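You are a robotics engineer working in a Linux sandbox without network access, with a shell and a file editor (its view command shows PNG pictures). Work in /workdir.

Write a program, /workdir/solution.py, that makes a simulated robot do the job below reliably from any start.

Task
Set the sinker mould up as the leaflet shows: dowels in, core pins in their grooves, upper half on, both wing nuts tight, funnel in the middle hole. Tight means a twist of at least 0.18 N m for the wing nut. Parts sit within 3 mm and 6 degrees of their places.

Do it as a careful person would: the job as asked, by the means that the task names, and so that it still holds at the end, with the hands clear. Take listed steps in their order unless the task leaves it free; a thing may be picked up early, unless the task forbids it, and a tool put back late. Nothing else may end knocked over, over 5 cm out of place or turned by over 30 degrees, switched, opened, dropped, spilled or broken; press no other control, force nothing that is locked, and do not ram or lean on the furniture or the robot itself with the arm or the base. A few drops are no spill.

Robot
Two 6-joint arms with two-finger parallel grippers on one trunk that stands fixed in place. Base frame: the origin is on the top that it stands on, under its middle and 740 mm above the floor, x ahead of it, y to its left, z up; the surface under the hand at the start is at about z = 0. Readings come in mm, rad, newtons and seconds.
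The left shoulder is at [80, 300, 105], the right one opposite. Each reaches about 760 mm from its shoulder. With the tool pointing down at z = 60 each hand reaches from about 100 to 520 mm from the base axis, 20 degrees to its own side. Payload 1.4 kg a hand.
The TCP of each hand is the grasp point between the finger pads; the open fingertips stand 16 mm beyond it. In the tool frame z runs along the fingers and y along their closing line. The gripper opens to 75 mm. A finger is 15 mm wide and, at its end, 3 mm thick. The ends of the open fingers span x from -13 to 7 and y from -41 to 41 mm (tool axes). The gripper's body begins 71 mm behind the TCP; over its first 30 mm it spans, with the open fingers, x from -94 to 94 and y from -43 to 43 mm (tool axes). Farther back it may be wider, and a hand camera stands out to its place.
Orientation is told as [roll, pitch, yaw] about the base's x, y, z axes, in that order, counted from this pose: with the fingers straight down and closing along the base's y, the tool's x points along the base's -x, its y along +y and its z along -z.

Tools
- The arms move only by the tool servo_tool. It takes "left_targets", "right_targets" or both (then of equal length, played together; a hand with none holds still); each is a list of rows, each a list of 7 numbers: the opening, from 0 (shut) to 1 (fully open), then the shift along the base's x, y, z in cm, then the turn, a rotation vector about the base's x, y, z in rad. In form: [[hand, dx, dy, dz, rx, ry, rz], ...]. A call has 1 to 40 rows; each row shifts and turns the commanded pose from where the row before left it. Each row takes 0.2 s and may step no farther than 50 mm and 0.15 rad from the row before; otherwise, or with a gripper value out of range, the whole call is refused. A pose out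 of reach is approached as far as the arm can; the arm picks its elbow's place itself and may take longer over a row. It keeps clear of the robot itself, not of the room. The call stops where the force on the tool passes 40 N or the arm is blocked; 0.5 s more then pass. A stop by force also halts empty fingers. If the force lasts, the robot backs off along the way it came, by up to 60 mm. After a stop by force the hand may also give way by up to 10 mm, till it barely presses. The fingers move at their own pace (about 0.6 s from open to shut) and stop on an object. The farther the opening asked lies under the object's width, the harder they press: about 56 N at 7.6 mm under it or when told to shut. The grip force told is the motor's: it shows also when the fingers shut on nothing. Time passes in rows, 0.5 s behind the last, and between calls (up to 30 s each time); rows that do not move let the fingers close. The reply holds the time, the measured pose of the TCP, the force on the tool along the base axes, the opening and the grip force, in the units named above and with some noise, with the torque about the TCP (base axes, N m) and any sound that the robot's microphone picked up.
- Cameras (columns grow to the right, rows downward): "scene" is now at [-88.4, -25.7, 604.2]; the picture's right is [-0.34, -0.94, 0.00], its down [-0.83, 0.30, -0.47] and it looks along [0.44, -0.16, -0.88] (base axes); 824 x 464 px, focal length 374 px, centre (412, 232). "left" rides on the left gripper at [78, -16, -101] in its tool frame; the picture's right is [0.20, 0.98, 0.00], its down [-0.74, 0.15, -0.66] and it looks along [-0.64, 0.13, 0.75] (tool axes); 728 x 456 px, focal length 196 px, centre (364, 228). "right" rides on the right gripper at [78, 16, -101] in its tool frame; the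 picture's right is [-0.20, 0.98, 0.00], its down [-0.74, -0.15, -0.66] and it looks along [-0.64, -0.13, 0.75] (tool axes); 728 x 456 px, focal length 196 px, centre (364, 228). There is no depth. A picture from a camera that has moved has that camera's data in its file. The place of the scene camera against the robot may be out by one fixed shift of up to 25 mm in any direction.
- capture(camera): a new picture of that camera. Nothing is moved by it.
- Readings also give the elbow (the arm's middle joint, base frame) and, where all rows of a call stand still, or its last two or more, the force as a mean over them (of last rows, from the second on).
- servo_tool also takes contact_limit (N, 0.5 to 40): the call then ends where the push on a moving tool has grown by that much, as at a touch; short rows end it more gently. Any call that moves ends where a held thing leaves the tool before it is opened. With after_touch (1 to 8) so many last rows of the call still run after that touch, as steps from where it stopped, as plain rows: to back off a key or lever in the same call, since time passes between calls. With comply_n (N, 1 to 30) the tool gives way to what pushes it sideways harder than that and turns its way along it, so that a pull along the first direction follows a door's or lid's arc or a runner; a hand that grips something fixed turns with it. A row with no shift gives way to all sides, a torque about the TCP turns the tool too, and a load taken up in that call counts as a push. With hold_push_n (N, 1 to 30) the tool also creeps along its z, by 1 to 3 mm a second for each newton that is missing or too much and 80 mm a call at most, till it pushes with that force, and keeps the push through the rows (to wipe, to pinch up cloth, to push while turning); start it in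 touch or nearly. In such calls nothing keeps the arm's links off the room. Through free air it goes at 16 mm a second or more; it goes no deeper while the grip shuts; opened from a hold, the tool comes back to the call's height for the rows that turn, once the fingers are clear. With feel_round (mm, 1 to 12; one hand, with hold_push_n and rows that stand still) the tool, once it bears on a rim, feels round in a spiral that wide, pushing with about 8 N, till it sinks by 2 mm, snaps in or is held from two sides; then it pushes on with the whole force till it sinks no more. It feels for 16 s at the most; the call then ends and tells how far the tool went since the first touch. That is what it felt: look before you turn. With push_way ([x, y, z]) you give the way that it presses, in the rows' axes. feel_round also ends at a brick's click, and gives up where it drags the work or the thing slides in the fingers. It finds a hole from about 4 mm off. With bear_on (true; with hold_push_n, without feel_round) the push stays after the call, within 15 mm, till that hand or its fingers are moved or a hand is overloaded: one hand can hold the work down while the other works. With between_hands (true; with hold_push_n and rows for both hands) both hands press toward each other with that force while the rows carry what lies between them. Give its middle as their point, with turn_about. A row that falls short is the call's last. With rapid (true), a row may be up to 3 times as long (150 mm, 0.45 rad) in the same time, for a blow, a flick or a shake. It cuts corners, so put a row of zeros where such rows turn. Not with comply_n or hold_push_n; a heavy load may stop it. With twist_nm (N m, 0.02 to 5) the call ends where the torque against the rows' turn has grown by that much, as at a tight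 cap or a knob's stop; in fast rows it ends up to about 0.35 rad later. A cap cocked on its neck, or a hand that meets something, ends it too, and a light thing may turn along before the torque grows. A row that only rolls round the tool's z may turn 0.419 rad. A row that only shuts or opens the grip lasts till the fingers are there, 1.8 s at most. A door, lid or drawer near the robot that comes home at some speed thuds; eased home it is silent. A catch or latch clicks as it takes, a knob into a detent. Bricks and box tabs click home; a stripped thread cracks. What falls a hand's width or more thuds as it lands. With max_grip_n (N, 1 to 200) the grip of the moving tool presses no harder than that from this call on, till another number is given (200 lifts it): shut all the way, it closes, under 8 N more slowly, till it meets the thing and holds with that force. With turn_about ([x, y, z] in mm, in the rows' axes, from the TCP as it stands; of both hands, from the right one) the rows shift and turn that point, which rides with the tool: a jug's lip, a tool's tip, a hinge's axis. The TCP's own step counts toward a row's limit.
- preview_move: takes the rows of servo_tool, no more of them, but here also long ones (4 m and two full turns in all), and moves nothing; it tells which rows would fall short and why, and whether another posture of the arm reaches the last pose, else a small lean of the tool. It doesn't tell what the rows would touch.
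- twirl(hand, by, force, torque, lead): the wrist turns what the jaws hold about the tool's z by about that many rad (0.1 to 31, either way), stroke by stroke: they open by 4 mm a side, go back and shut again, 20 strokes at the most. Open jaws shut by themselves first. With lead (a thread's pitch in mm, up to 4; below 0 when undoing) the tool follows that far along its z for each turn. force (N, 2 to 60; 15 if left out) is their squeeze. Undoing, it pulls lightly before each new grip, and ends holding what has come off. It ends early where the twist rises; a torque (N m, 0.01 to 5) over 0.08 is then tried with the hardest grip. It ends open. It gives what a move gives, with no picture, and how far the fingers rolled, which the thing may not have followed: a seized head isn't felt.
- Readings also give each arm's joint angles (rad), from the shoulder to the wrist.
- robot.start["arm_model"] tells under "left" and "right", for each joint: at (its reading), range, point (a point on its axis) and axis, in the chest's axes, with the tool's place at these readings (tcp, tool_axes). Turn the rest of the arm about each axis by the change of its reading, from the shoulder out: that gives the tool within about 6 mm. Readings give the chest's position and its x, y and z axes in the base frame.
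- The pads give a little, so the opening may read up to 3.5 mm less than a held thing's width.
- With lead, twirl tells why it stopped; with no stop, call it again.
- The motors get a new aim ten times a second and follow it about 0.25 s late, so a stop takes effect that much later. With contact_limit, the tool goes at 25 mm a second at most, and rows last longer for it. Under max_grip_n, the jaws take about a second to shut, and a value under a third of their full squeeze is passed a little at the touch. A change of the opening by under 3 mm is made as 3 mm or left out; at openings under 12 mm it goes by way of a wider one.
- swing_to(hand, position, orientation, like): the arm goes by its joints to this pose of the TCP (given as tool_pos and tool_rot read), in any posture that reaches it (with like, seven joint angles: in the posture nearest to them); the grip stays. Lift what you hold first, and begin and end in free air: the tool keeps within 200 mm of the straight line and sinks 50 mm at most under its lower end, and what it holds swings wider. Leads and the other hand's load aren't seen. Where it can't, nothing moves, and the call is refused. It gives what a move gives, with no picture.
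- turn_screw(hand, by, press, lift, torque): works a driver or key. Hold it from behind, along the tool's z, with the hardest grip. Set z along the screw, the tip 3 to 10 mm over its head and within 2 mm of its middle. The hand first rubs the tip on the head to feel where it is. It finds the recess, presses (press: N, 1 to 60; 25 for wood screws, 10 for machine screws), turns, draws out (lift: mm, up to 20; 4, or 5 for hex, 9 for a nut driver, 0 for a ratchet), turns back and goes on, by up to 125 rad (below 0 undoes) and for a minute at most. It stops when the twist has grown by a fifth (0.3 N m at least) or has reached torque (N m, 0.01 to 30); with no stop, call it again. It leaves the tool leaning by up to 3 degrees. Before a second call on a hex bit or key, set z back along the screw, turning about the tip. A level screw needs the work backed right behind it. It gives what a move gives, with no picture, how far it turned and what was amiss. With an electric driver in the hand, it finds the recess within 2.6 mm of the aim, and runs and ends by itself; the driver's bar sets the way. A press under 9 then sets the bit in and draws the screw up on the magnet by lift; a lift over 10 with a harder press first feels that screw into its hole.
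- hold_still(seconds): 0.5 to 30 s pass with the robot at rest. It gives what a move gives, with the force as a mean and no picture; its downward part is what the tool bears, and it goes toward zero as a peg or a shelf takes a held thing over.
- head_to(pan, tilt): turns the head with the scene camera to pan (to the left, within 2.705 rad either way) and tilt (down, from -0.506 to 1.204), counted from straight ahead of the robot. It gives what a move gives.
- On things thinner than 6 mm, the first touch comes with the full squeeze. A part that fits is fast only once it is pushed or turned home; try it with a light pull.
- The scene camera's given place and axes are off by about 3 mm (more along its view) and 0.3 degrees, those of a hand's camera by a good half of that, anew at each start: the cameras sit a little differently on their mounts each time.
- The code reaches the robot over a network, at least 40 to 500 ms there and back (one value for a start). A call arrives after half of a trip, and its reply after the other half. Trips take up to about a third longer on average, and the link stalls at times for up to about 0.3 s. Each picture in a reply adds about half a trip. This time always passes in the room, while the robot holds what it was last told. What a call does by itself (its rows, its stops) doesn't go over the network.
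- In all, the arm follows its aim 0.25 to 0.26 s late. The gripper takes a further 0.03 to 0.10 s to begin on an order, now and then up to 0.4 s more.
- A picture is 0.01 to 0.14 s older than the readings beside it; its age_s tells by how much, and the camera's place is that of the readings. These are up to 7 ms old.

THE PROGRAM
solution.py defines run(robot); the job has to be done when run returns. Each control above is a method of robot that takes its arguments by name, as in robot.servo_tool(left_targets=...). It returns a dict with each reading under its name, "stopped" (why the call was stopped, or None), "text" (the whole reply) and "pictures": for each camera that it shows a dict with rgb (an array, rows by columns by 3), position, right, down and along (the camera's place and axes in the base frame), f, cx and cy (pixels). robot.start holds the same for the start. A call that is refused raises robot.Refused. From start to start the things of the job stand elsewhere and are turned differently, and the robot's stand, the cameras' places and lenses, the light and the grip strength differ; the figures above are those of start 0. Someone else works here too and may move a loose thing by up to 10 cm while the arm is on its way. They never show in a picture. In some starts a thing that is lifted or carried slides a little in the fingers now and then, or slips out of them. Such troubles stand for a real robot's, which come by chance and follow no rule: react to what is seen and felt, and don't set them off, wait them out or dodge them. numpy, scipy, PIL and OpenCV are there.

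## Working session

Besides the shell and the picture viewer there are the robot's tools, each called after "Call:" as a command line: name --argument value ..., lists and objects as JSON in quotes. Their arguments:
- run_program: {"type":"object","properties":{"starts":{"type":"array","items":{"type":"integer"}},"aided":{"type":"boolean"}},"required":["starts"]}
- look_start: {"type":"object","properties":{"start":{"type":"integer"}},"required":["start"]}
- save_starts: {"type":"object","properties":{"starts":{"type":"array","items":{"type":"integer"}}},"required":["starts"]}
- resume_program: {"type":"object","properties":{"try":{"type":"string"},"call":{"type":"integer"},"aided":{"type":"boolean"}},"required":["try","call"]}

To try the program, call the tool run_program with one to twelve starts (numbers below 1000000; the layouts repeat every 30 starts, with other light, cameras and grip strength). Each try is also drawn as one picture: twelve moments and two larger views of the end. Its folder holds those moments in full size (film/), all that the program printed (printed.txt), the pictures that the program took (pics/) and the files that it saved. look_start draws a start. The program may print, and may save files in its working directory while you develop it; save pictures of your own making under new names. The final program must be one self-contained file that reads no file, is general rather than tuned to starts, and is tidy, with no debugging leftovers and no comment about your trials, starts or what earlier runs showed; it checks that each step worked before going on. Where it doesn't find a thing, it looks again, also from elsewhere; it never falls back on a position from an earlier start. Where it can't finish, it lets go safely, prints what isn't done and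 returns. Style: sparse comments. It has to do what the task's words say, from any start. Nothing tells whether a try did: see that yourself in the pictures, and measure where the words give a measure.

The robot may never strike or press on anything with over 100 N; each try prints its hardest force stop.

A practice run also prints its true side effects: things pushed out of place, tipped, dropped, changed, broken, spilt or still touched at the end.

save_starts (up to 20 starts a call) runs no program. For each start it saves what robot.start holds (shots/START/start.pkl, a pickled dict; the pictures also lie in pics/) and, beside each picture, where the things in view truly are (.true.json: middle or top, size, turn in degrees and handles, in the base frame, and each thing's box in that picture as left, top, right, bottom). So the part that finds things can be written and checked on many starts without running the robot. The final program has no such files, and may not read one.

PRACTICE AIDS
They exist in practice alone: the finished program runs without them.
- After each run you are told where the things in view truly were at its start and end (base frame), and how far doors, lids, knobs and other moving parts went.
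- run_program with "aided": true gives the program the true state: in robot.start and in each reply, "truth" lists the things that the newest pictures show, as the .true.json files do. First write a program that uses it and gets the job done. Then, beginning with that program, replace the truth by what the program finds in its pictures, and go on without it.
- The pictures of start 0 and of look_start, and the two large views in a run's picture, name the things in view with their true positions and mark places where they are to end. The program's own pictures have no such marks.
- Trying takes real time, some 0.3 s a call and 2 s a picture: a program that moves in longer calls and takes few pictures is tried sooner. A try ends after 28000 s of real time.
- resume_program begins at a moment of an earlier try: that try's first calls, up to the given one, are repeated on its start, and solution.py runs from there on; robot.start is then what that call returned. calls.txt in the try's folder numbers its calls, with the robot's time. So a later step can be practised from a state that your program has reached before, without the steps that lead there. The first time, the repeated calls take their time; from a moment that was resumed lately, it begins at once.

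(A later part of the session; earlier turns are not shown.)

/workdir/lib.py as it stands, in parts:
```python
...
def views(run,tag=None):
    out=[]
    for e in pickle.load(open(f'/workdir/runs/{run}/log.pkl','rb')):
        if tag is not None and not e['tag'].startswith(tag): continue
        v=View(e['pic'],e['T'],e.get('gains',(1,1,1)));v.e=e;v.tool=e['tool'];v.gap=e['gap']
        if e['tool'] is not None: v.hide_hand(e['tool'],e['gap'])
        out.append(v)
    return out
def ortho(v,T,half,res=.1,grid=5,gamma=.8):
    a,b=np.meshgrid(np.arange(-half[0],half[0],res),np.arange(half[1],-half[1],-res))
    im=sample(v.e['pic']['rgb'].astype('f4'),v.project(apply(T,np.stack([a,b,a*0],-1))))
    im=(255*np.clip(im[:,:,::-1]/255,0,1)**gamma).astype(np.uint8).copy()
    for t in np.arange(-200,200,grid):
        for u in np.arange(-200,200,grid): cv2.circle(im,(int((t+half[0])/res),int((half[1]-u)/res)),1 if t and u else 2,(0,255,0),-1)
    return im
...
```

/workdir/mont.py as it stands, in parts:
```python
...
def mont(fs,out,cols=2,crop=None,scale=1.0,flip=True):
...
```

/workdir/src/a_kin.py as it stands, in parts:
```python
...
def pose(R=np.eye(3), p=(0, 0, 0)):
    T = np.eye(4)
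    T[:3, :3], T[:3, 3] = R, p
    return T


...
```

```bash
cd /workdir && cat src/b_view.py src/c_board.py
```

```text
# Colour steps (inside minus outside) that mark each kind of edge.
BRIGHT, DARK = vec(0.2, 0.4, 0.4), vec(-0.33, -0.33, -0.33)
METAL_ON_MAT, WOOD_ON_MAT, MAT_ON_WOOD, DARK_ON_MAT = vec(-0.3, 0.5, 0.6), vec(-0.3, 1.2, 0), vec(0.5, -1.3, 0), vec(-1, 0.5, 0)
MAT_COLOUR = vec(1.0, 0.50, 0.385)

# A finger in the tool frame, level by level: z, its thickness, and x of the edge away from the camera.
FINGER = vec((14.6, 2.1, -7.0), (6.6, 3.6, -14.5), (-1.4, 5.1, -20.7), (-9.4, 6.3, -25.9), (-17.4, 9.0, -31.2),
             (-27.4, 13.3, -37.8), (-37.4, 17.4, -66.0), (-47.4, 21.6, -90.0), (-66.0, 25.0, -94.0))
FINGER_FRONT, PAD_GIVE = 6.55, 0.6


class Edges:
    """Points on edges with their tangents, outward directions and colour steps."""

    def __init__(self, rows=()):
        self.rows = np.array(rows, float).reshape(-1, 15)

    def __add__(self, other):
        return Edges(np.vstack([self.rows, other.rows]))

    def __getitem__(self, keep):
        return Edges(self.rows[keep])

    point = property(lambda self: self.rows[:, 0:3])
    tangent = property(lambda self: self.rows[:, 3:6])
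    outward = property(lambda self: self.rows[:, 6:9])
    step = property(lambda self: self.rows[:, 9:12])
    facing = property(lambda self: self.rows[:, 12:15])

    def moved(self, T):
        rows = self.rows.copy()
        rows[:, :3] = apply(T, self.point)
        for k in (3, 6, 12):
            rows[:, k:k + 3] = rows[:, k:k + 3] @ T[:3, :3].T
        return Edges(rows)


def line(a, b, outward, step, n, facing=(0, 0, 0)):
    a, b = vec(*a), vec(*b)
    return Edges([[*(a + (b - a) * (i + 0.5) / n), *unit(b - a), *outward, *step, *facing] for i in range(n)])


def rectangle(x0, x1, y0, y1, z, step, n, facing=0):
    """With facing 1 (-1) an edge counts only while its side face is seen (hidden)."""
    sides = [((x0, y0, z), (x0, y1, z), -X, n[1]), ((x1, y0, z), (x1, y1, z), X, n[1]),
             ((x0, y0, z), (x1, y0, z), -Y, n[0]), ((x0, y1, z), (x1, y1, z), Y, n[0])]
    return sum((line(a, b, out, step, k, out * facing) for a, b, out, k in sides), Edges())


def ellipse(centre, rx, ry, step, n=12, skip=2.0):
    rows = []
    for t in (np.arange(n) + 0.5) * 2 * np.pi / n:
        c, s = np.cos(t), np.sin(t)
        if abs(c) < skip:
            rows.append([*(vec(*centre) + (rx * c, ry * s, 0)), *unit((-rx * s, ry * c, 0)),
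                         *unit((ry * c, rx * s, 0)), *step, 0, 0, 0])
    return Edges(rows)


def box(x0, x1, y0, y1, z0, z1, T=np.eye(4)):
    return T @ pose(p=((x0 + x1) / 2, (y0 + y1) / 2, (z0 + z1) / 2)), vec(x1 - x0, y1 - y0, z1 - z0) / 2


def blocked(eye, P, boxes):
    """Which points lie behind one of the boxes."""
    out = np.zeros(len(P), bool)
    for T, half in boxes:
        B = inv(T)
        o, d = apply(B, eye), (P - eye) @ B[:3, :3].T + 1e-9
        t0, t1 = (0.6 - half - o) / d, (half - 0.6 - o) / d
        near, far = np.minimum(t0, t1).max(1), np.maximum(t0, t1).min(1)
        out |= (near < far) & (near < 1) & (far > 0)
    return out


def camera_pose(picture):
    R = np.array([picture['right'], picture['down'], picture['along']]).T
    return pose(Rotation.from_matrix(R).as_matrix(), picture['position'])


def sample(image, uv):
    flat = uv.reshape(-1, uv.shape[-2], 2).astype(np.float32)
    out = cv2.remap(image, flat[..., 0], flat[..., 1], cv2.INTER_LINEAR, borderMode=cv2.BORDER_REPLICATE)
    return out.reshape(uv.shape[:-1] + image.shape[2:])


class View:
    """A picture together with the pose T of its camera."""

    def __init__(self, picture, T, gains=(1, 1, 1)):
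        self.rgb = cv2.GaussianBlur(picture['rgb'].astype(np.float32) * np.float32(gains), (0, 0), 0.6)
        self.f, self.centre = picture['f'], vec(picture['cx'] - 0.5, picture['cy'])
        self.size = vec(*self.rgb.shape[1::-1])
        self.T = T
        self.hidden = np.zeros(self.rgb.shape[:2], np.uint8)

    def project(self, P, T=None):
        Q = apply(inv(self.T if T is None else T), P)
        return self.f * Q[..., :2] / np.maximum(Q[..., 2:], 1e-3) + self.centre

    def rays(self, uv):
        d = (np.asarray(uv, float) - self.centre) / self.f
        return np.concatenate([d, np.ones_like(d[..., :1])], -1) @ self.T[:3, :3].T

    def on_plane(self, uv, z):
        d = self.rays(uv)
        return self.T[:3, 3] + d * (z - self.T[2, 3]) / np.minimum(d[..., 2:], -1e-3)

    def shows(self, P, border=3):
        uv = self.project(P)
        ok = np.all((uv > border) & (uv < self.size - 1 - border), axis=-1)
        ij = np.clip(uv, 0, self.size - 1).astype(int)
        return ok & (self.hidden[ij[..., 1], ij[..., 0]] == 0)

    def fill(self, mask, P, value=1):
        Q = apply(inv(self.T), P)
        if (Q[:, 2] > 8).sum() >= 3:
            hull = cv2.convexHull(np.round(self.project(P[Q[:, 2] > 8]) * 16).astype(np.int32))
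            cv2.fillConvexPoly(mask, hull, value, shift=4)

    def hide_hand(self, tool, gap):
        for s in (1, -1):
            for levels in (FINGER[:4], FINGER[3:6], FINGER[5:]):
                corners = [(x, s * (gap / 2 + PAD_GIVE + y), z) for z, thick, back in levels
                           for x, y in ((FINGER_FRONT, 0), (FINGER_FRONT, thick + max(0, -z - 30) / 8), (back, 0))]
                self.fill(self.hidden, apply(tool, corners))
        self.fill(self.hidden, apply(tool, [(x, y, z) for x in (-60, 12) for y in (-56, 56) for z in (-62, -200)]))
        self.hidden = cv2.dilate(self.hidden, np.ones((4, 4), np.uint8))

    def visible(self, edges, boxes=()):
        eye = self.T[:3, 3]
        keep = self.shows(edges.point) & (np.sum((eye - edges.point) * edges.facing, 1) >= 0)
        edges = edges[keep]
        return edges[~blocked(eye, edges.point, boxes)]

    def match(self, edges, reach, least=2.5, image=None):
        """Look across each edge for its colour step: gives points, image normals and found pixels."""
        uv = self.project(edges.point)
        along = self.project(edges.point + 0.2 * edges.tangent) - uv
        along /= np.linalg.norm(along, axis=1, keepdims=True) + 1e-9
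        normal = along[:, ::-1] * (1, -1)
        side = np.sum((self.project(edges.point + 0.2 * edges.outward) - uv) * normal, 1)
        normal *= np.where(side < 0, -1, 1)[:, None]
        if not len(uv):
            return edges.point, normal, uv
        s = np.arange(-reach - 1.5, reach + 1.6, 0.5)
        grid = uv[:, None] + s[:, None] * normal[:, None]
        image = self.rgb if image is None else image
        profile = sum(sample(image, grid + k * along[:, None]) for k in (-1, 0, 1)) / 3
        level = np.einsum('nsc,nc->ns', profile, edges.step) if profile.ndim == 3 else profile
        response, s = level[:, :-4] - level[:, 4:], s[2:-2]
        peak = (response[:, 1:-1] >= response[:, :-2]) & (response[:, 1:-1] > response[:, 2:])
        score = np.where(peak, np.minimum(response[:, 1:-1], 12 * least), 0) * np.exp(-(s[1:-1] / (reach + 1)) ** 2)
        k, i = score.argmax(1) + 1, np.arange(len(uv))
        a, b, c = response[i, k - 1], response[i, k], response[i, k + 1]
        found = uv + (s[k] + 0.25 * (a - c) / np.minimum(a - 2 * b + c, -1e-6))[:, None] * normal
        ij = np.clip(found, 0, self.size - 1).astype(int)
        ok = (score.max(1) > 0) & (b > least) & (self.hidden[ij[:, 1], ij[:, 0]] == 0)
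        return edges.point[ok], normal[ok], found[ok]

    def misfit(self, P, normal, found, about):
        """Pixel errors, and their change when the points are nudged about a centre."""
        Q = apply(inv(self.T), P)
        r = np.sum((self.f * Q[:, :2] / Q[:, 2:] + self.centre - found) * normal, 1)
        g = self.f / Q[:, 2:] * np.c_[normal, -np.sum(normal * Q[:, :2], 1) / Q[:, 2]] @ self.T[:3, :3].T
        return r, np.c_[g, np.cross(P - about, g)]


def robust_step(r, J, scale, info, offset, noise=0.7):
    """One weighted Gauss-Newton step with a prior of the given information, now off by offset."""
    w = np.maximum(1 - (r / scale) ** 2, 0) ** 2 / noise ** 2
    H = (J.T * w) @ J
    return -np.linalg.solve(H + info, (J.T * w) @ r + info @ offset), H


def register(view, edges, boxes, sigma=(4, 0.02), reaches=(7, 4, 2.5, 1.5)):
    """Move the view's camera till the edges fit. Gives the share that fits and the information."""
    start, info = view.T, np.diag(np.repeat(sigma, 3) ** -2.0)
    for reach in reaches:
        seen = view.visible(edges, boxes)
        found = view.match(seen, reach)
        for scale in (1.5, 1.0, 0.7, 0.7):
            r, J = view.misfit(*found, view.T[:3, 3])
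            e, H = robust_step(r, -J, max(scale * reach, 1.3), info, gap_to(start, view.T))
            view.T = nudged(view.T, e)
    good = int(np.sum(np.abs(r) < 1))
    return good, len(seen.rows), H


def search(view, edges, boxes, shift, turn):
    """Register from many starting guesses and keep the best."""
    start, best = view.T, (-1, view.T)
    guesses = [np.r_[x * shift, y * shift, 0, turn * np.array(w)] for x, y in ((0, 0), (1, 0), (-1, 0), (0, 1), (0, -1))
               for w in ((0, 0, 0), *np.eye(3), *-np.eye(3))]
    for e in guesses:
        view.T = nudged(start, e)
        good, seen, _ = register(view, edges, boxes, (max(shift, 3), max(turn, 0.01)), (14, 9, 6, 4, 2.5, 1.5))
        if good > best[0]:
            best = (good, view.T)
        if good > 150 and good > 0.72 * seen:
            break
    view.T = best[1]
    return register(view, edges, boxes, (10, 0.05), (3, 2, 1.5))


def finger_edges(gap):
    edges, y = Edges(), gap / 2 + PAD_GIVE
    for s in (1, -1):
        for k, ((z0, t0, b0), (z1, t1, b1)) in enumerate(zip(FINGER[:7], FINGER[1:8])):
            edges += line((FINGER_FRONT, s * (y + t0), z0), (FINGER_FRONT, s * (y + t1), z1), s * Y, DARK, 5)
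            if k < 5:
                edges += line((b0, s * y, z0), (b1, s * y, z1), -X, DARK, 5)
        edges += line((FINGER_FRONT, s * (y + 0.3), 14.6), (FINGER_FRONT, s * (y + 1.7), 14.6), Z, DARK, 3)
    return edges


# The casting board's own frame: origin on the table under its middle, x away from the robot, y to the left.
BOARD_TOP, MOULD_TOP, STUD_TOP, MOULD_X = 14.0, 52.0, 84.0, -60.0
DOWEL_HOLES = [vec(MOULD_X - 16 * s, 68 * s) for s in (-1, 1)]
STUDS = [vec(MOULD_X, 85 * s) for s in (-1, 1)]
GROOVES = [-49.5, -16.5, 16.5, 49.5]
UPPER_REST = pose(p=(65, 0, 30))
UPPER_SEAT = pose(p=(MOULD_X, 0, MOULD_TOP + 9))


def board_edges():
    edges = rectangle(-147, 147, -262, 262, 13.5, MAT_ON_WOOD, (50, 90))
    edges += rectangle(-125.9, -22.5, -117.4, 117.4, 29.7, DARK_ON_MAT, (20, 40), -1)
    edges += rectangle(-125.9, -22.5, -117.4, 117.4, 13.5, DARK_ON_MAT, (20, 40), 1)
    edges += rectangle(50, 100, -210, -160, 25.9, WOOD_ON_MAT, (12, 12))
    edges += ellipse((75, -185, 25.9), 8.5, 8.5, -WOOD_ON_MAT)
    edges += rectangle(-105, -65, -235, -145, 24, WOOD_ON_MAT, (10, 22))
    for y in (-165, -215):
        edges += ellipse((-85, y, 24), 6.6, 6.6, -WOOD_ON_MAT)
    for y in (-165, -232):
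        edges += ellipse((-5, y, 21.5), 3.2, 3.2, WOOD_ON_MAT, 8)
    return edges


def mould_edges():
    edges = rectangle(MOULD_X - 28.2, MOULD_X + 28.2, -99.2, 99.2, MOULD_TOP, BRIGHT, (14, 44))
    for y in GROOVES:
        edges += ellipse((-62, y, MOULD_TOP), 16.4, 9.3, DARK, 24, 0.9)
    return edges


def upper_edges(step=METAL_ON_MAT):
    edges = rectangle(-28.2, 28.2, -99.2, 99.2, 9, step, (14, 44)) + ellipse((0, 0, 9), 8.1, 8.1, DARK)
    for s in (1, -1):
        edges += ellipse((-16 * s, 68 * s, 9), 6.1, 6.1, DARK) + ellipse((0, 85 * s, 9), 4.3, 4.3, DARK)
    return edges


def fixture_boxes():
    boxes = [box(-150, 150, -265, 265, -20, 13.4), box(-126, -22, -118, 118, 0, 29.7),
             box(MOULD_X - 28, MOULD_X + 28, -99, 99, 0, MOULD_TOP), box(-122, -116, -64, 64, 0, 45),
             box(MOULD_X - 14, MOULD_X + 14, -116, 116, 0, 41),
             box(50, 100, -210, -160, 0, 25.9), box(-105, -65, -235, -145, 0, 24)]
    boxes += [box(x - 4, x + 4, y - 4, y + 4, MOULD_TOP, STUD_TOP) for x, y in STUDS]
    return boxes + [box(-8, -2, y - 3, y + 3, 0, 21.5) for y in (-165, -232)]
```

```bash
cd /workdir && cat src/e_hand.py dev_common.py dev_exp3.py lib.py mont.py
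```

```text
class Trouble(Exception):
    pass


class Hand:
    """One arm. Poses are true poses in the board's frame; the hand camera keeps the readings honest."""

    SIGMA = np.r_[15, 15, 5, 0.02, 0.02, 0.03, [0.04] * 6, [0.005] * 6, 0.003, 0.003, 0.015, 0.03]

    def __init__(self, robot, side, base):
        self.robot, self.side, self.base = robot, side, base
        start = robot.start
        chest = pose(Rotation.from_matrix(np.array(start['chest axes']).T).as_matrix(), start['chest position'])
        self.chain = Chain(start['arm_model'][side], chest)
        self.take(start)
        self.opening, self.gains = 1.0, np.ones(3)
        self.told_mount = inv(self.read) @ camera_pose(start['pictures'][side])
        self.mount = self.told_mount
        self.errors, self.sightings = np.zeros(22), []
        self.fix, self.fix_q = np.zeros(6), self.q
        self.frame = base

    def take(self, reply):
        self.reply = reply
        R = Rotation.from_euler('xyz', reply[self.side + '_tool_rot']).as_matrix() @ DOWN
        self.read = pose(R, reply[self.side + '_tool_pos'])
        q = self.chain.ik(self.read)
        self.q = np.array(reply[self.side + '_joint angles'])[JOINTS] if q is None else q
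        self.gap = reply[self.side + '_finger_gap']
        self.force = np.array(reply.get(self.side + '_mean force', reply[self.side + '_contact_force']))
        self.torque = np.array(reply[self.side + '_torque'])

    # ---- from readings to the true pose

    def error_terms(self, q):
        """How each joint's error depends on the unknowns: offset, scale and sag."""
        upper, fore, tip = q[1], q[1] + q[2] - 0.24, q[1] + q[2] + q[3] - np.pi / 2
        hand = np.cos(tip) * np.sin(q[4])
        sag = np.zeros((6, 4))
        sag[1:5] = np.diag([5 * np.sin(upper) + 4 * np.sin(fore), 4 * np.sin(fore), hand + 0.5 * np.sin(tip),
                            np.sin(tip) * np.cos(q[4])])
        return np.c_[np.eye(6), np.diag(q - (0.5, 0.4, 1.5, 1.2, 1.57, 0)), sag]

    def model(self, q):
        return self.frame @ self.chain.fk(q + self.error_terms(q) @ self.errors[6:])

    def local_fix(self, q):
        return self.fix * np.exp(-np.sum((q - self.fix_q) ** 2) / 0.5)

    def pose_at(self, q):
        return nudged(self.model(q), self.local_fix(q))

    @property
    def T(self):
        return self.pose_at(self.q)

    def solve(self, T, exact=False):
        """Joint readings that put the tool truly at T, or None."""
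        q = None
        for _ in range(3 if exact else 1):
            true = self.chain.ik(inv(self.frame) @ (T if q is None else nudged(T, -self.local_fix(q))))
            if true is None:
                return None
            q = true - self.error_terms(true if q is None else q) @ self.errors[6:]
        return q

    def margin(self, q):
        if q is None:
            return -1.0
        return float(min(np.min(q - self.chain.lo), np.min(self.chain.hi - q), q[2] - 0.55))

    def learn(self, q, T, info, loaded):
        """Take in a sighting of the true tool pose, known with the given information."""
        spread = np.linalg.inv(info + np.diag([1e-3] * 3 + [10] * 3))
        loose = np.diag([0.5] * 3 + [0.0025] * 3) ** 2
        if not loaded:
            self.sightings = self.sightings[-45:] + [(q, T, np.linalg.inv(spread + loose))]
            for _ in range(3):
                H, g = np.diag(self.SIGMA ** -2.0), -self.errors / self.SIGMA ** 2
                for qk, Tk, W in self.sightings:
                    terms, M = self.error_terms(qk), self.model(qk)
                    arm = np.kron(np.eye(2), self.frame[:3, :3]) @ self.chain.jacobian(qk + terms @ self.errors[6:])
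                    foot = np.eye(6)
                    foot[:3, 3:] = np.cross(np.eye(3), M[:3, 3] - self.foot()).T
                    J, r = np.c_[foot, arm @ terms], gap_to(M, Tk)
                    W = W / (1 + r @ W @ r / 30) if len(self.sightings) > 4 else W
                    H, g = H + J.T @ W @ J, g + J.T @ W @ r
                self.errors = self.errors + np.linalg.solve(H, g)
                self.frame = nudged(pose(p=self.foot()), self.errors[:6]) @ pose(p=-self.foot()) @ self.base
        loose = loose * (50 if loaded else 4)
        self.fix, self.fix_q = loose @ np.linalg.solve(loose + spread, gap_to(self.model(q), T)), q

    def foot(self):
        return apply(self.base, self.chain.point[0])

    def find_mount(self, pictures):
        """Place the camera on the hand by the outline of the open fingers."""
        found = []
        for picture, gap in pictures:
            view = View(picture, self.told_mount)
            good, seen, _ = register(view, finger_edges(gap), (), (2.5, 0.002), (8, 5, 3, 2, 1.5))
            if good > 0.6 * seen:
                found.append(gap_to(self.told_mount, view.T))
        if found:
            self.mount = nudged(self.told_mount, np.median(found, axis=0))

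    def look(self, edges, boxes, cover=None, loaded=False):
        """Take a picture and place it against the board."""
        picture = self.robot.capture(camera=self.side)['pictures'][self.side]
        view = View(picture, self.T @ self.mount, self.gains)
        view.picture, view.gap = picture, self.gap
        view.hide_hand(self.T, self.gap)
        if cover is not None:
            view.fill(view.hidden, apply(self.T, cover))
        guess = view.T
        good, seen, H = register(view, edges, boxes, (4, 0.02), (6, 4, 2.5, 1.5))
        if len(self.sightings) < 3 or good < 0.5 * seen:
            first, view.T = (view.T, good, seen, H), guess
            good, seen, H = search(view, edges, boxes, *((18, 0.05) if not self.sightings else (5, 0.025)))
            if first[1] >= good:
                view.T, good, seen, H = first
        view.placed = good >= 25 and good >= 0.4 * seen
        if view.placed:
            T = view.T @ inv(self.mount)
            lever = np.eye(6)
            lever[:3, 3:] = np.cross(np.eye(3), view.T[:3, 3] - T[:3, 3]).T
            self.learn(self.q, T, lever.T @ H @ lever, loaded)
        view.T, view.tool, view.fit = self.T @ self.mount, self.T, (good, seen)
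        return view

    # ---- moving

    def send(self, steps, **options):
        rows = [[float(x) for x in (self.opening, *(e[:3] / 10), *e[3:])] for e in steps]
        for k in range(0, len(rows), 40):
            self.take(self.robot.servo_tool(**{self.side + '_targets': rows[k:k + 40]}, **options))
            if self.reply['stopped']:
                return False
        return True

    def follow(self, path, pace=30.0, turn=0.13, rest=0, **options):
        """Move through joint readings, by straight lines in joint space."""
        steps, last = [], self.chain.fk(self.q)
        for a, b in zip([self.q] + path[:-1], path):
            n = 1
            while True:
                poses = [last] + [self.chain.fk(a + (b - a) * (i + 1) / n) for i in range(n)]
                leg = np.array([gap_to(A, B) for A, B in zip(poses, poses[1:])])
                excess = max(np.linalg.norm(leg[:, :3], axis=1).max() / pace,
                             np.linalg.norm(leg[:, 3:], axis=1).max() / turn)
                if excess <= 1:
                    break
                n = max(n + 1, int(n * excess))
            steps, last = steps + list(leg), poses[-1]
        return self.send(steps + [np.zeros(6)] * rest, **options)

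    def straight(self, T, pace=12.0, **options):
        """Move the tool along a straight line."""
        start = self.T
        e = gap_to(start, T)
        n = int(max(np.linalg.norm(e[:3]) / pace, np.linalg.norm(e[3:]) / 0.1)) + 1
        path = [self.solve(nudged(start, e * (i + 1) / n), True) for i in range(n)]
        if any(q is None for q in path):
            raise Trouble('a straight move leaves the reach of the %s arm' % self.side)
        return self.follow(path, 45.0, 0.145, **options)

    def settle(self, T, across=0.6, along=1.5, tries=6, axis=Z):
        """Correct the pose in small moves until it is within the bounds across and along the axis."""
        for k in range(tries + 1):
            e = gap_to(self.T, T)
            deep = e[:3] @ axis
            if np.linalg.norm(e[:3] - deep * axis) < across and abs(deep) < along and np.linalg.norm(e[3:]) < 0.02:
                return True
            if k < tries:
                self.straight(nudged(self.T, e * (1.0 if k < 2 else 0.8)))
        return False

    def grip(self, gap, force=None):
        self.opening = float(np.clip(gap / 75, 0, 1))
        self.send([np.zeros(6)] * 2, **({'max_grip_n': force} if force else {}))

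import pickle, time
np.set_printoptions(precision=2, suppress=True, linewidth=170)
DEG = vec(1, 1, 1, 57.3, 57.3, 57.3)
LOG = []
def keep(view, tag='', **kw):
    LOG.append(dict(pic=view.picture, T=view.T, tool=view.tool, gap=view.gap, tag=tag, **kw))
def things(reply, name):
    return [t for t in reply['truth'] if t['name'] == name]
def run(robot):
    print(type(robot.start['truth']), str(robot.start['truth'])[:300])
    b = things(robot.start, 'casting board')[0]['centre']
    base = pose(p=(-b[0], -b[1], 0))
    E = board_edges() + mould_edges() + upper_edges().moved(UPPER_REST)
    B = fixture_boxes() + [box(-28, 28, -99, 99, -9, 9, UPPER_REST)]
    R, L = Hand(robot, 'right', base), Hand(robot, 'left', base)
    def go(h, T, tag=''):
        q = h.solve(T, True)
        if h.margin(q) < 0.02: print('unreachable', T[:3, 3]); return
        h.follow([q]); pre = h.T
        v = h.look(E, B); keep(v, tag)
        print(tag, v.fit, 'surprise', gap_to(pre, h.T) * DEG, 'fix', h.fix * DEG, 'err', gap_to(T, h.T)[:3])
        return v
    try:
        for h, s in ((R, -1), (L, 1)):
            h.find_mount([(robot.start['pictures'][h.side], h.gap)]); print(gap_to(h.told_mount, h.mount) * DEG)
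            go(h, hand_pose((-20, s * 120, 130), -s * 0.4, -0.1))
            go(h, hand_pose((-20, s * 120, 125), -s * 1.8, 0))
            go(h, hand_pose((-20, s * 150, 125), s * 0.8, 0))
        go(L, hand_pose((-20, 185, 80), 0, 0), 'pin'); go(L, hand_pose((-30, 185, 55), 0, 0), 'pin'); go(L, hand_pose((-73, 180, 75), 1.4, 0), 'pin')
        go(L, hand_pose((-73, 170, 60), 1.4, 0), 'pin'); go(L, hand_pose((-73, 150, 75), -1.57, 0), 'pin');  go(L, hand_pose((-20, 250, 125), 0, 0))
        go(R, hand_pose((20, -290, 100), 0, 0))
        for yaw in (0, 0.8, -0.8, -1.6):
            go(R, hand_pose((17, -291, 90), yaw, 0))
            go(R, hand_pose(vec(17, -291, 50) + rot(yaw * Z) @ (35, 0, 0), yaw, 0), 'nut')
        go(R, hand_pose((17, -291, 120), -0.8, 0))
        for yaw, pitch in ((0, 0), (1.2, 0), (1.2, -0.6), (0.5, -0.7), (0.5, -0.9)):
            go(R, hand_pose(vec(-34, -172, 90) + rot(yaw * Z) @ (10, 0, 0), yaw, pitch), 'funnel')
        go(R, hand_pose((-34, -172, 125), 0.5, -0.3))
        go(R, hand_pose((-60, 0, 115), 1.0, -0.5), 'mould'); go(R, hand_pose((-90, -20, 115), 1.57, -0.7), 'mould')
        go(R, hand_pose((100, -180, 125), 0.3, -0.6), 'leaflet');  go(R, hand_pose((170, -270, 125), 1.3, -0.6), 'leaflet')
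    finally:
        pickle.dump(LOG, open('log.pkl', 'wb'))
import glob,pickle
for f in sorted(glob.glob('/workdir/src/[a-y]_*.py')): exec(compile(open(f).read(),f,'exec'))
np.set_printoptions(precision=2,suppress=True,linewidth=170)
DEG=vec(1,1,1,57.3,57.3,57.3)
from mont import mont
def views(run,tag=None):
    out=[]
    for e in pickle.load(open(f'/workdir/runs/{run}/log.pkl','rb')):
        if tag is not None and not e['tag'].startswith(tag): continue
        v=View(e['pic'],e['T'],e.get('gains',(1,1,1)));v.e=e;v.tool=e['tool'];v.gap=e['gap']
        if e['tool'] is not None: v.hide_hand(e['tool'],e['gap'])
        out.append(v)
    return out
def ortho(v,T,half,res=.1,grid=5,gamma=.8):
    a,b=np.meshgrid(np.arange(-half[0],half[0],res),np.arange(half[1],-half[1],-res))
    im=sample(v.e['pic']['rgb'].astype('f4'),v.project(apply(T,np.stack([a,b,a*0],-1))))
    im=(255*np.clip(im[:,:,::-1]/255,0,1)**gamma).astype(np.uint8).copy()
    for t in np.arange(-200,200,grid):
        for u in np.arange(-200,200,grid): cv2.circle(im,(int((t+half[0])/res),int((half[1]-u)/res)),1 if t and u else 2,(0,255,0),-1)
    return im
def zoom(v,P,r=40,k=5,marks=(),gamma=.8):
    c=np.round(v.project(vec(*P))).astype(int)
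    M=np.array([[k,0,(r-c[0])*k+(k-1)/2],[0,k,(r-c[1])*k+(k-1)/2]],float)
    im=cv2.warpAffine((255*(v.e['pic']['rgb'][:,:,::-1]/255.)**gamma).astype(np.uint8),M,(2*r*k,2*r*k),flags=cv2.INTER_CUBIC)
    for i,m in enumerate(marks):
        for u in v.project(m): cv2.circle(im,tuple(np.clip(np.round((M@[*u,1])*16),-1e6,1e6).astype(int)),14,[(0,255,0),(255,0,255),(255,255,0)][i%3],-1,cv2.LINE_AA,4)
    return im[::-1,::-1].copy() if v.tool is not None else im
import cv2,numpy as np,sys
def mont(fs,out,cols=2,crop=None,scale=1.0,flip=True):
    ims=[]
    for f in fs:
        im=cv2.imread(f) if isinstance(f,str) else f
        if flip and not (isinstance(f,str) and 'scene' in f): im=im[::-1,::-1]
        if crop: im=im[crop[1]:crop[3],crop[0]:crop[2]]
        im=cv2.resize(im,None,fx=scale,fy=scale,interpolation=cv2.INTER_CUBIC)
        if isinstance(f,str): cv2.putText(im,f.split('/')[-1][:-4],(4,14),0,0.5,(0,255,0),1)
        ims.append(im)
    h=max(i.shape[0] for i in ims); w=max(i.shape[1] for i in ims)
    ims=[cv2.copyMakeBorder(i,0,h-i.shape[0],0,w-i.shape[1],0) for i in ims]
    while len(ims)%cols: ims.append(np.zeros_like(ims[0]))
    cv2.imwrite(out,np.vstack([np.hstack(ims[i:i+cols]) for i in range(0,len(ims),cols)]))
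```

View /workdir/start0/pics/000_scene.png

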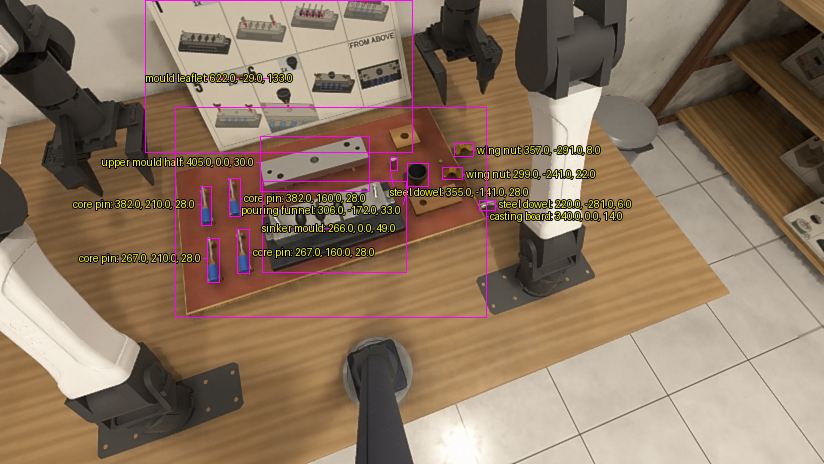

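```bash
cd /workdir && ls shots/0 shots/0/pics runs/008_start0 && cat shots/0/pics/*scene*.true.json | head -c 5000; python3 -c "
exec(open('lib.py').read())
V=views('008_start0')
for i,v in enumerate(V): print(i,v.e['tag'],v.tool[:3,3])
"
```

```text
runs/008_start0:
calls.txt
film
film.png
log.pkl
pics
printed.txt
solution.py

shots/0:
pics
start.pkl

shots/0/pics:
000_left.json
000_left.png
000_left.true.json
000_right.json
000_right.png
000_right.true.json
000_scene.json
000_scene.png
000_scene.true.json
{"time_s": 0.0, "things": [{"name": "core pin", "centre": [267.0, 210.0, 28.0], "size": [14.0, 14.0, 83.0], "yaw": -90.0, "tilt": 90, "foot_top_z": [21.0, 35.0], "box": [207, 238, 219, 282]}, {"name": "core pin", "centre": [267.0, 160.0, 28.0], "size": [14.0, 14.0, 83.0], "yaw": -90.0, "tilt": 90, "foot_top_z": [21.0, 35.0], "box": [237, 229, 249, 273]}, {"name": "core pin", "centre": [382.0, 210.0, 28.0], "size": [14.0, 14.0, 83.0], "yaw": -90.0, "tilt": 90, "foot_top_z": [21.0, 35.0], "box": [201, 186, 211, 225]}, {"name": "core pin", "centre": [382.0, 160.0, 28.0], "size": [14.0, 14.0, 83.0], "yaw": -90.0, "tilt": 90, "foot_top_z": [21.0, 35.0], "box": [229, 178, 240, 216]}, {"name": "steel dowel", "centre": [355.0, -141.0, 28.0], "size": [12.0, 12.0, 28.0], "yaw": 32.0, "tilt": 0, "foot_top_z": [14.0, 42.0], "box": [390, 157, 397, 170]}, {"name": "steel dowel", "centre": [220.0, -281.0, 6.0], "size": [12.0, 12.0, 28.0], "yaw": 180.0, "tilt": 90, "foot_top_z": [-2.0, 14.0], "box": [479, 200, 495, 210]}, {"name": "upper mould half", "centre": [405.0, 0.0, 30.0], "size": [198.0, 56.0, 18.0], "yaw": -90.0, "tilt": 0, "foot_top_z": [21.0, 39.0], "box": [260, 136, 369, 191]}, {"name": "pouring funnel", "centre": [306.0, -172.0, 33.0], "size": [38.0, 38.0, 38.0], "yaw":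 29.0, "tilt": 0, "foot_top_z": [14.0, 52.0], "box": [407, 163, 428, 186]}, {"name": "wing nut", "centre": [357.0, -291.0, 8.0], "size": [39.0, 16.0, 21.0], "yaw": -91.0, "tilt": 90, "foot_top_z": [0.0, 16.0], "box": [454, 143, 473, 156]}, {"name": "wing nut", "centre": [299.0, -241.0, 22.0], "size": [39.0, 16.0, 21.0], "yaw": -115.0, "tilt": 90, "foot_top_z": [14.0, 30.0], "box": [442, 167, 462, 179]}, {"name": "casting board", "centre": [340.0, 0.0, 14.0], "size": [530.0, 300.0, 28.0], "yaw": -90.0, "tilt": 0, "foot_top_z": [0.0, 28.0], "box": [175, 107, 486, 317]}, {"name": "sinker mould", "centre": [266.0, 0.0, 49.0], "size": [236.0, 104.0, 70.0], "yaw": -90.0, "tilt": 0, "foot_top_z": [14.0, 84.0], "box": [262, 181, 406, 272]}, {"name": "mould leaflet", "centre": [622.0, -29.0, 133.0], "size": [420.0, 193.0, 265.0], "yaw": -88.0, "tilt": 0, "foot_top_z": [0.0, 265.0], "box": [145, 0, 412, 152]}]}0  [ -18.35 -118.49  129.15]
1  [ -19.76 -121.5   125.63]
2  [ -22.   -149.43  124.89]
3  [-18.11 125.78 130.35]
4  [-16.22 120.08 123.72]
5  [-23.48 149.88 125.09]
6 pin [-19.97 184.78  80.75]
7 pin [-28.97 187.82  53.62]
8 pin [-71.01 175.66  77.93]
9 pin [-73.73 173.73  58.91]
10 pin [-71.38 148.18  74.23]
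11  [-20.6  250.47 124.47]
12  [  17.85 -289.95  101.6 ]
13  [  19.67 -291.05   92.12]
14 nut [  48.61 -290.66   46.7 ]
15  [  22.93 -290.98   88.06]
16 nut [  38.07 -267.8    55.04]
17  [  20.   -288.06   84.95]
18 nut [  37.06 -315.99   52.04]
19  [  21.01 -293.82   89.67]
20 nut [  15.32 -320.13   53.97]
21  [  17.61 -294.85  116.36]
22 funnel [ -26.5  -173.96   91.22]
23 funnel [ -29.1  -161.82   88.9 ]
24 funnel [ -31.76 -161.68   89.32]
25 funnel [ -24.75 -167.46   90.51]
26 funnel [ -24.59 -166.4    90.83]
27  [ -35.85 -172.2   124.45]
28 mould [-58.73  -3.09 112.34]
29 mould [-89.73 -16.93 117.16]
30 leaflet [  98.93 -176.98  128.43]
31 leaflet [ 171.58 -271.05  123.33]
```

```bash
cd /workdir && python3 -c "
exec(open('lib.py').read())
V=views('008_start0')
ims=[v.e['pic']['rgb'][:,:,::-1].copy() for v in V[6:11]+[V[28],V[29],V[30]]]
mont(ims,'pics/m.png',2,None,1.0)
ims=[ortho(V[i],pose(p=(-73,y,28)),(50,16),0.08) for i,y in ((6,160),(7,160),(8,160),(9,160),(10,160),(7,210))]
mont(ims,'pics/m2.png',1,None,1.0,False)
"
```

```text
(no output)
```

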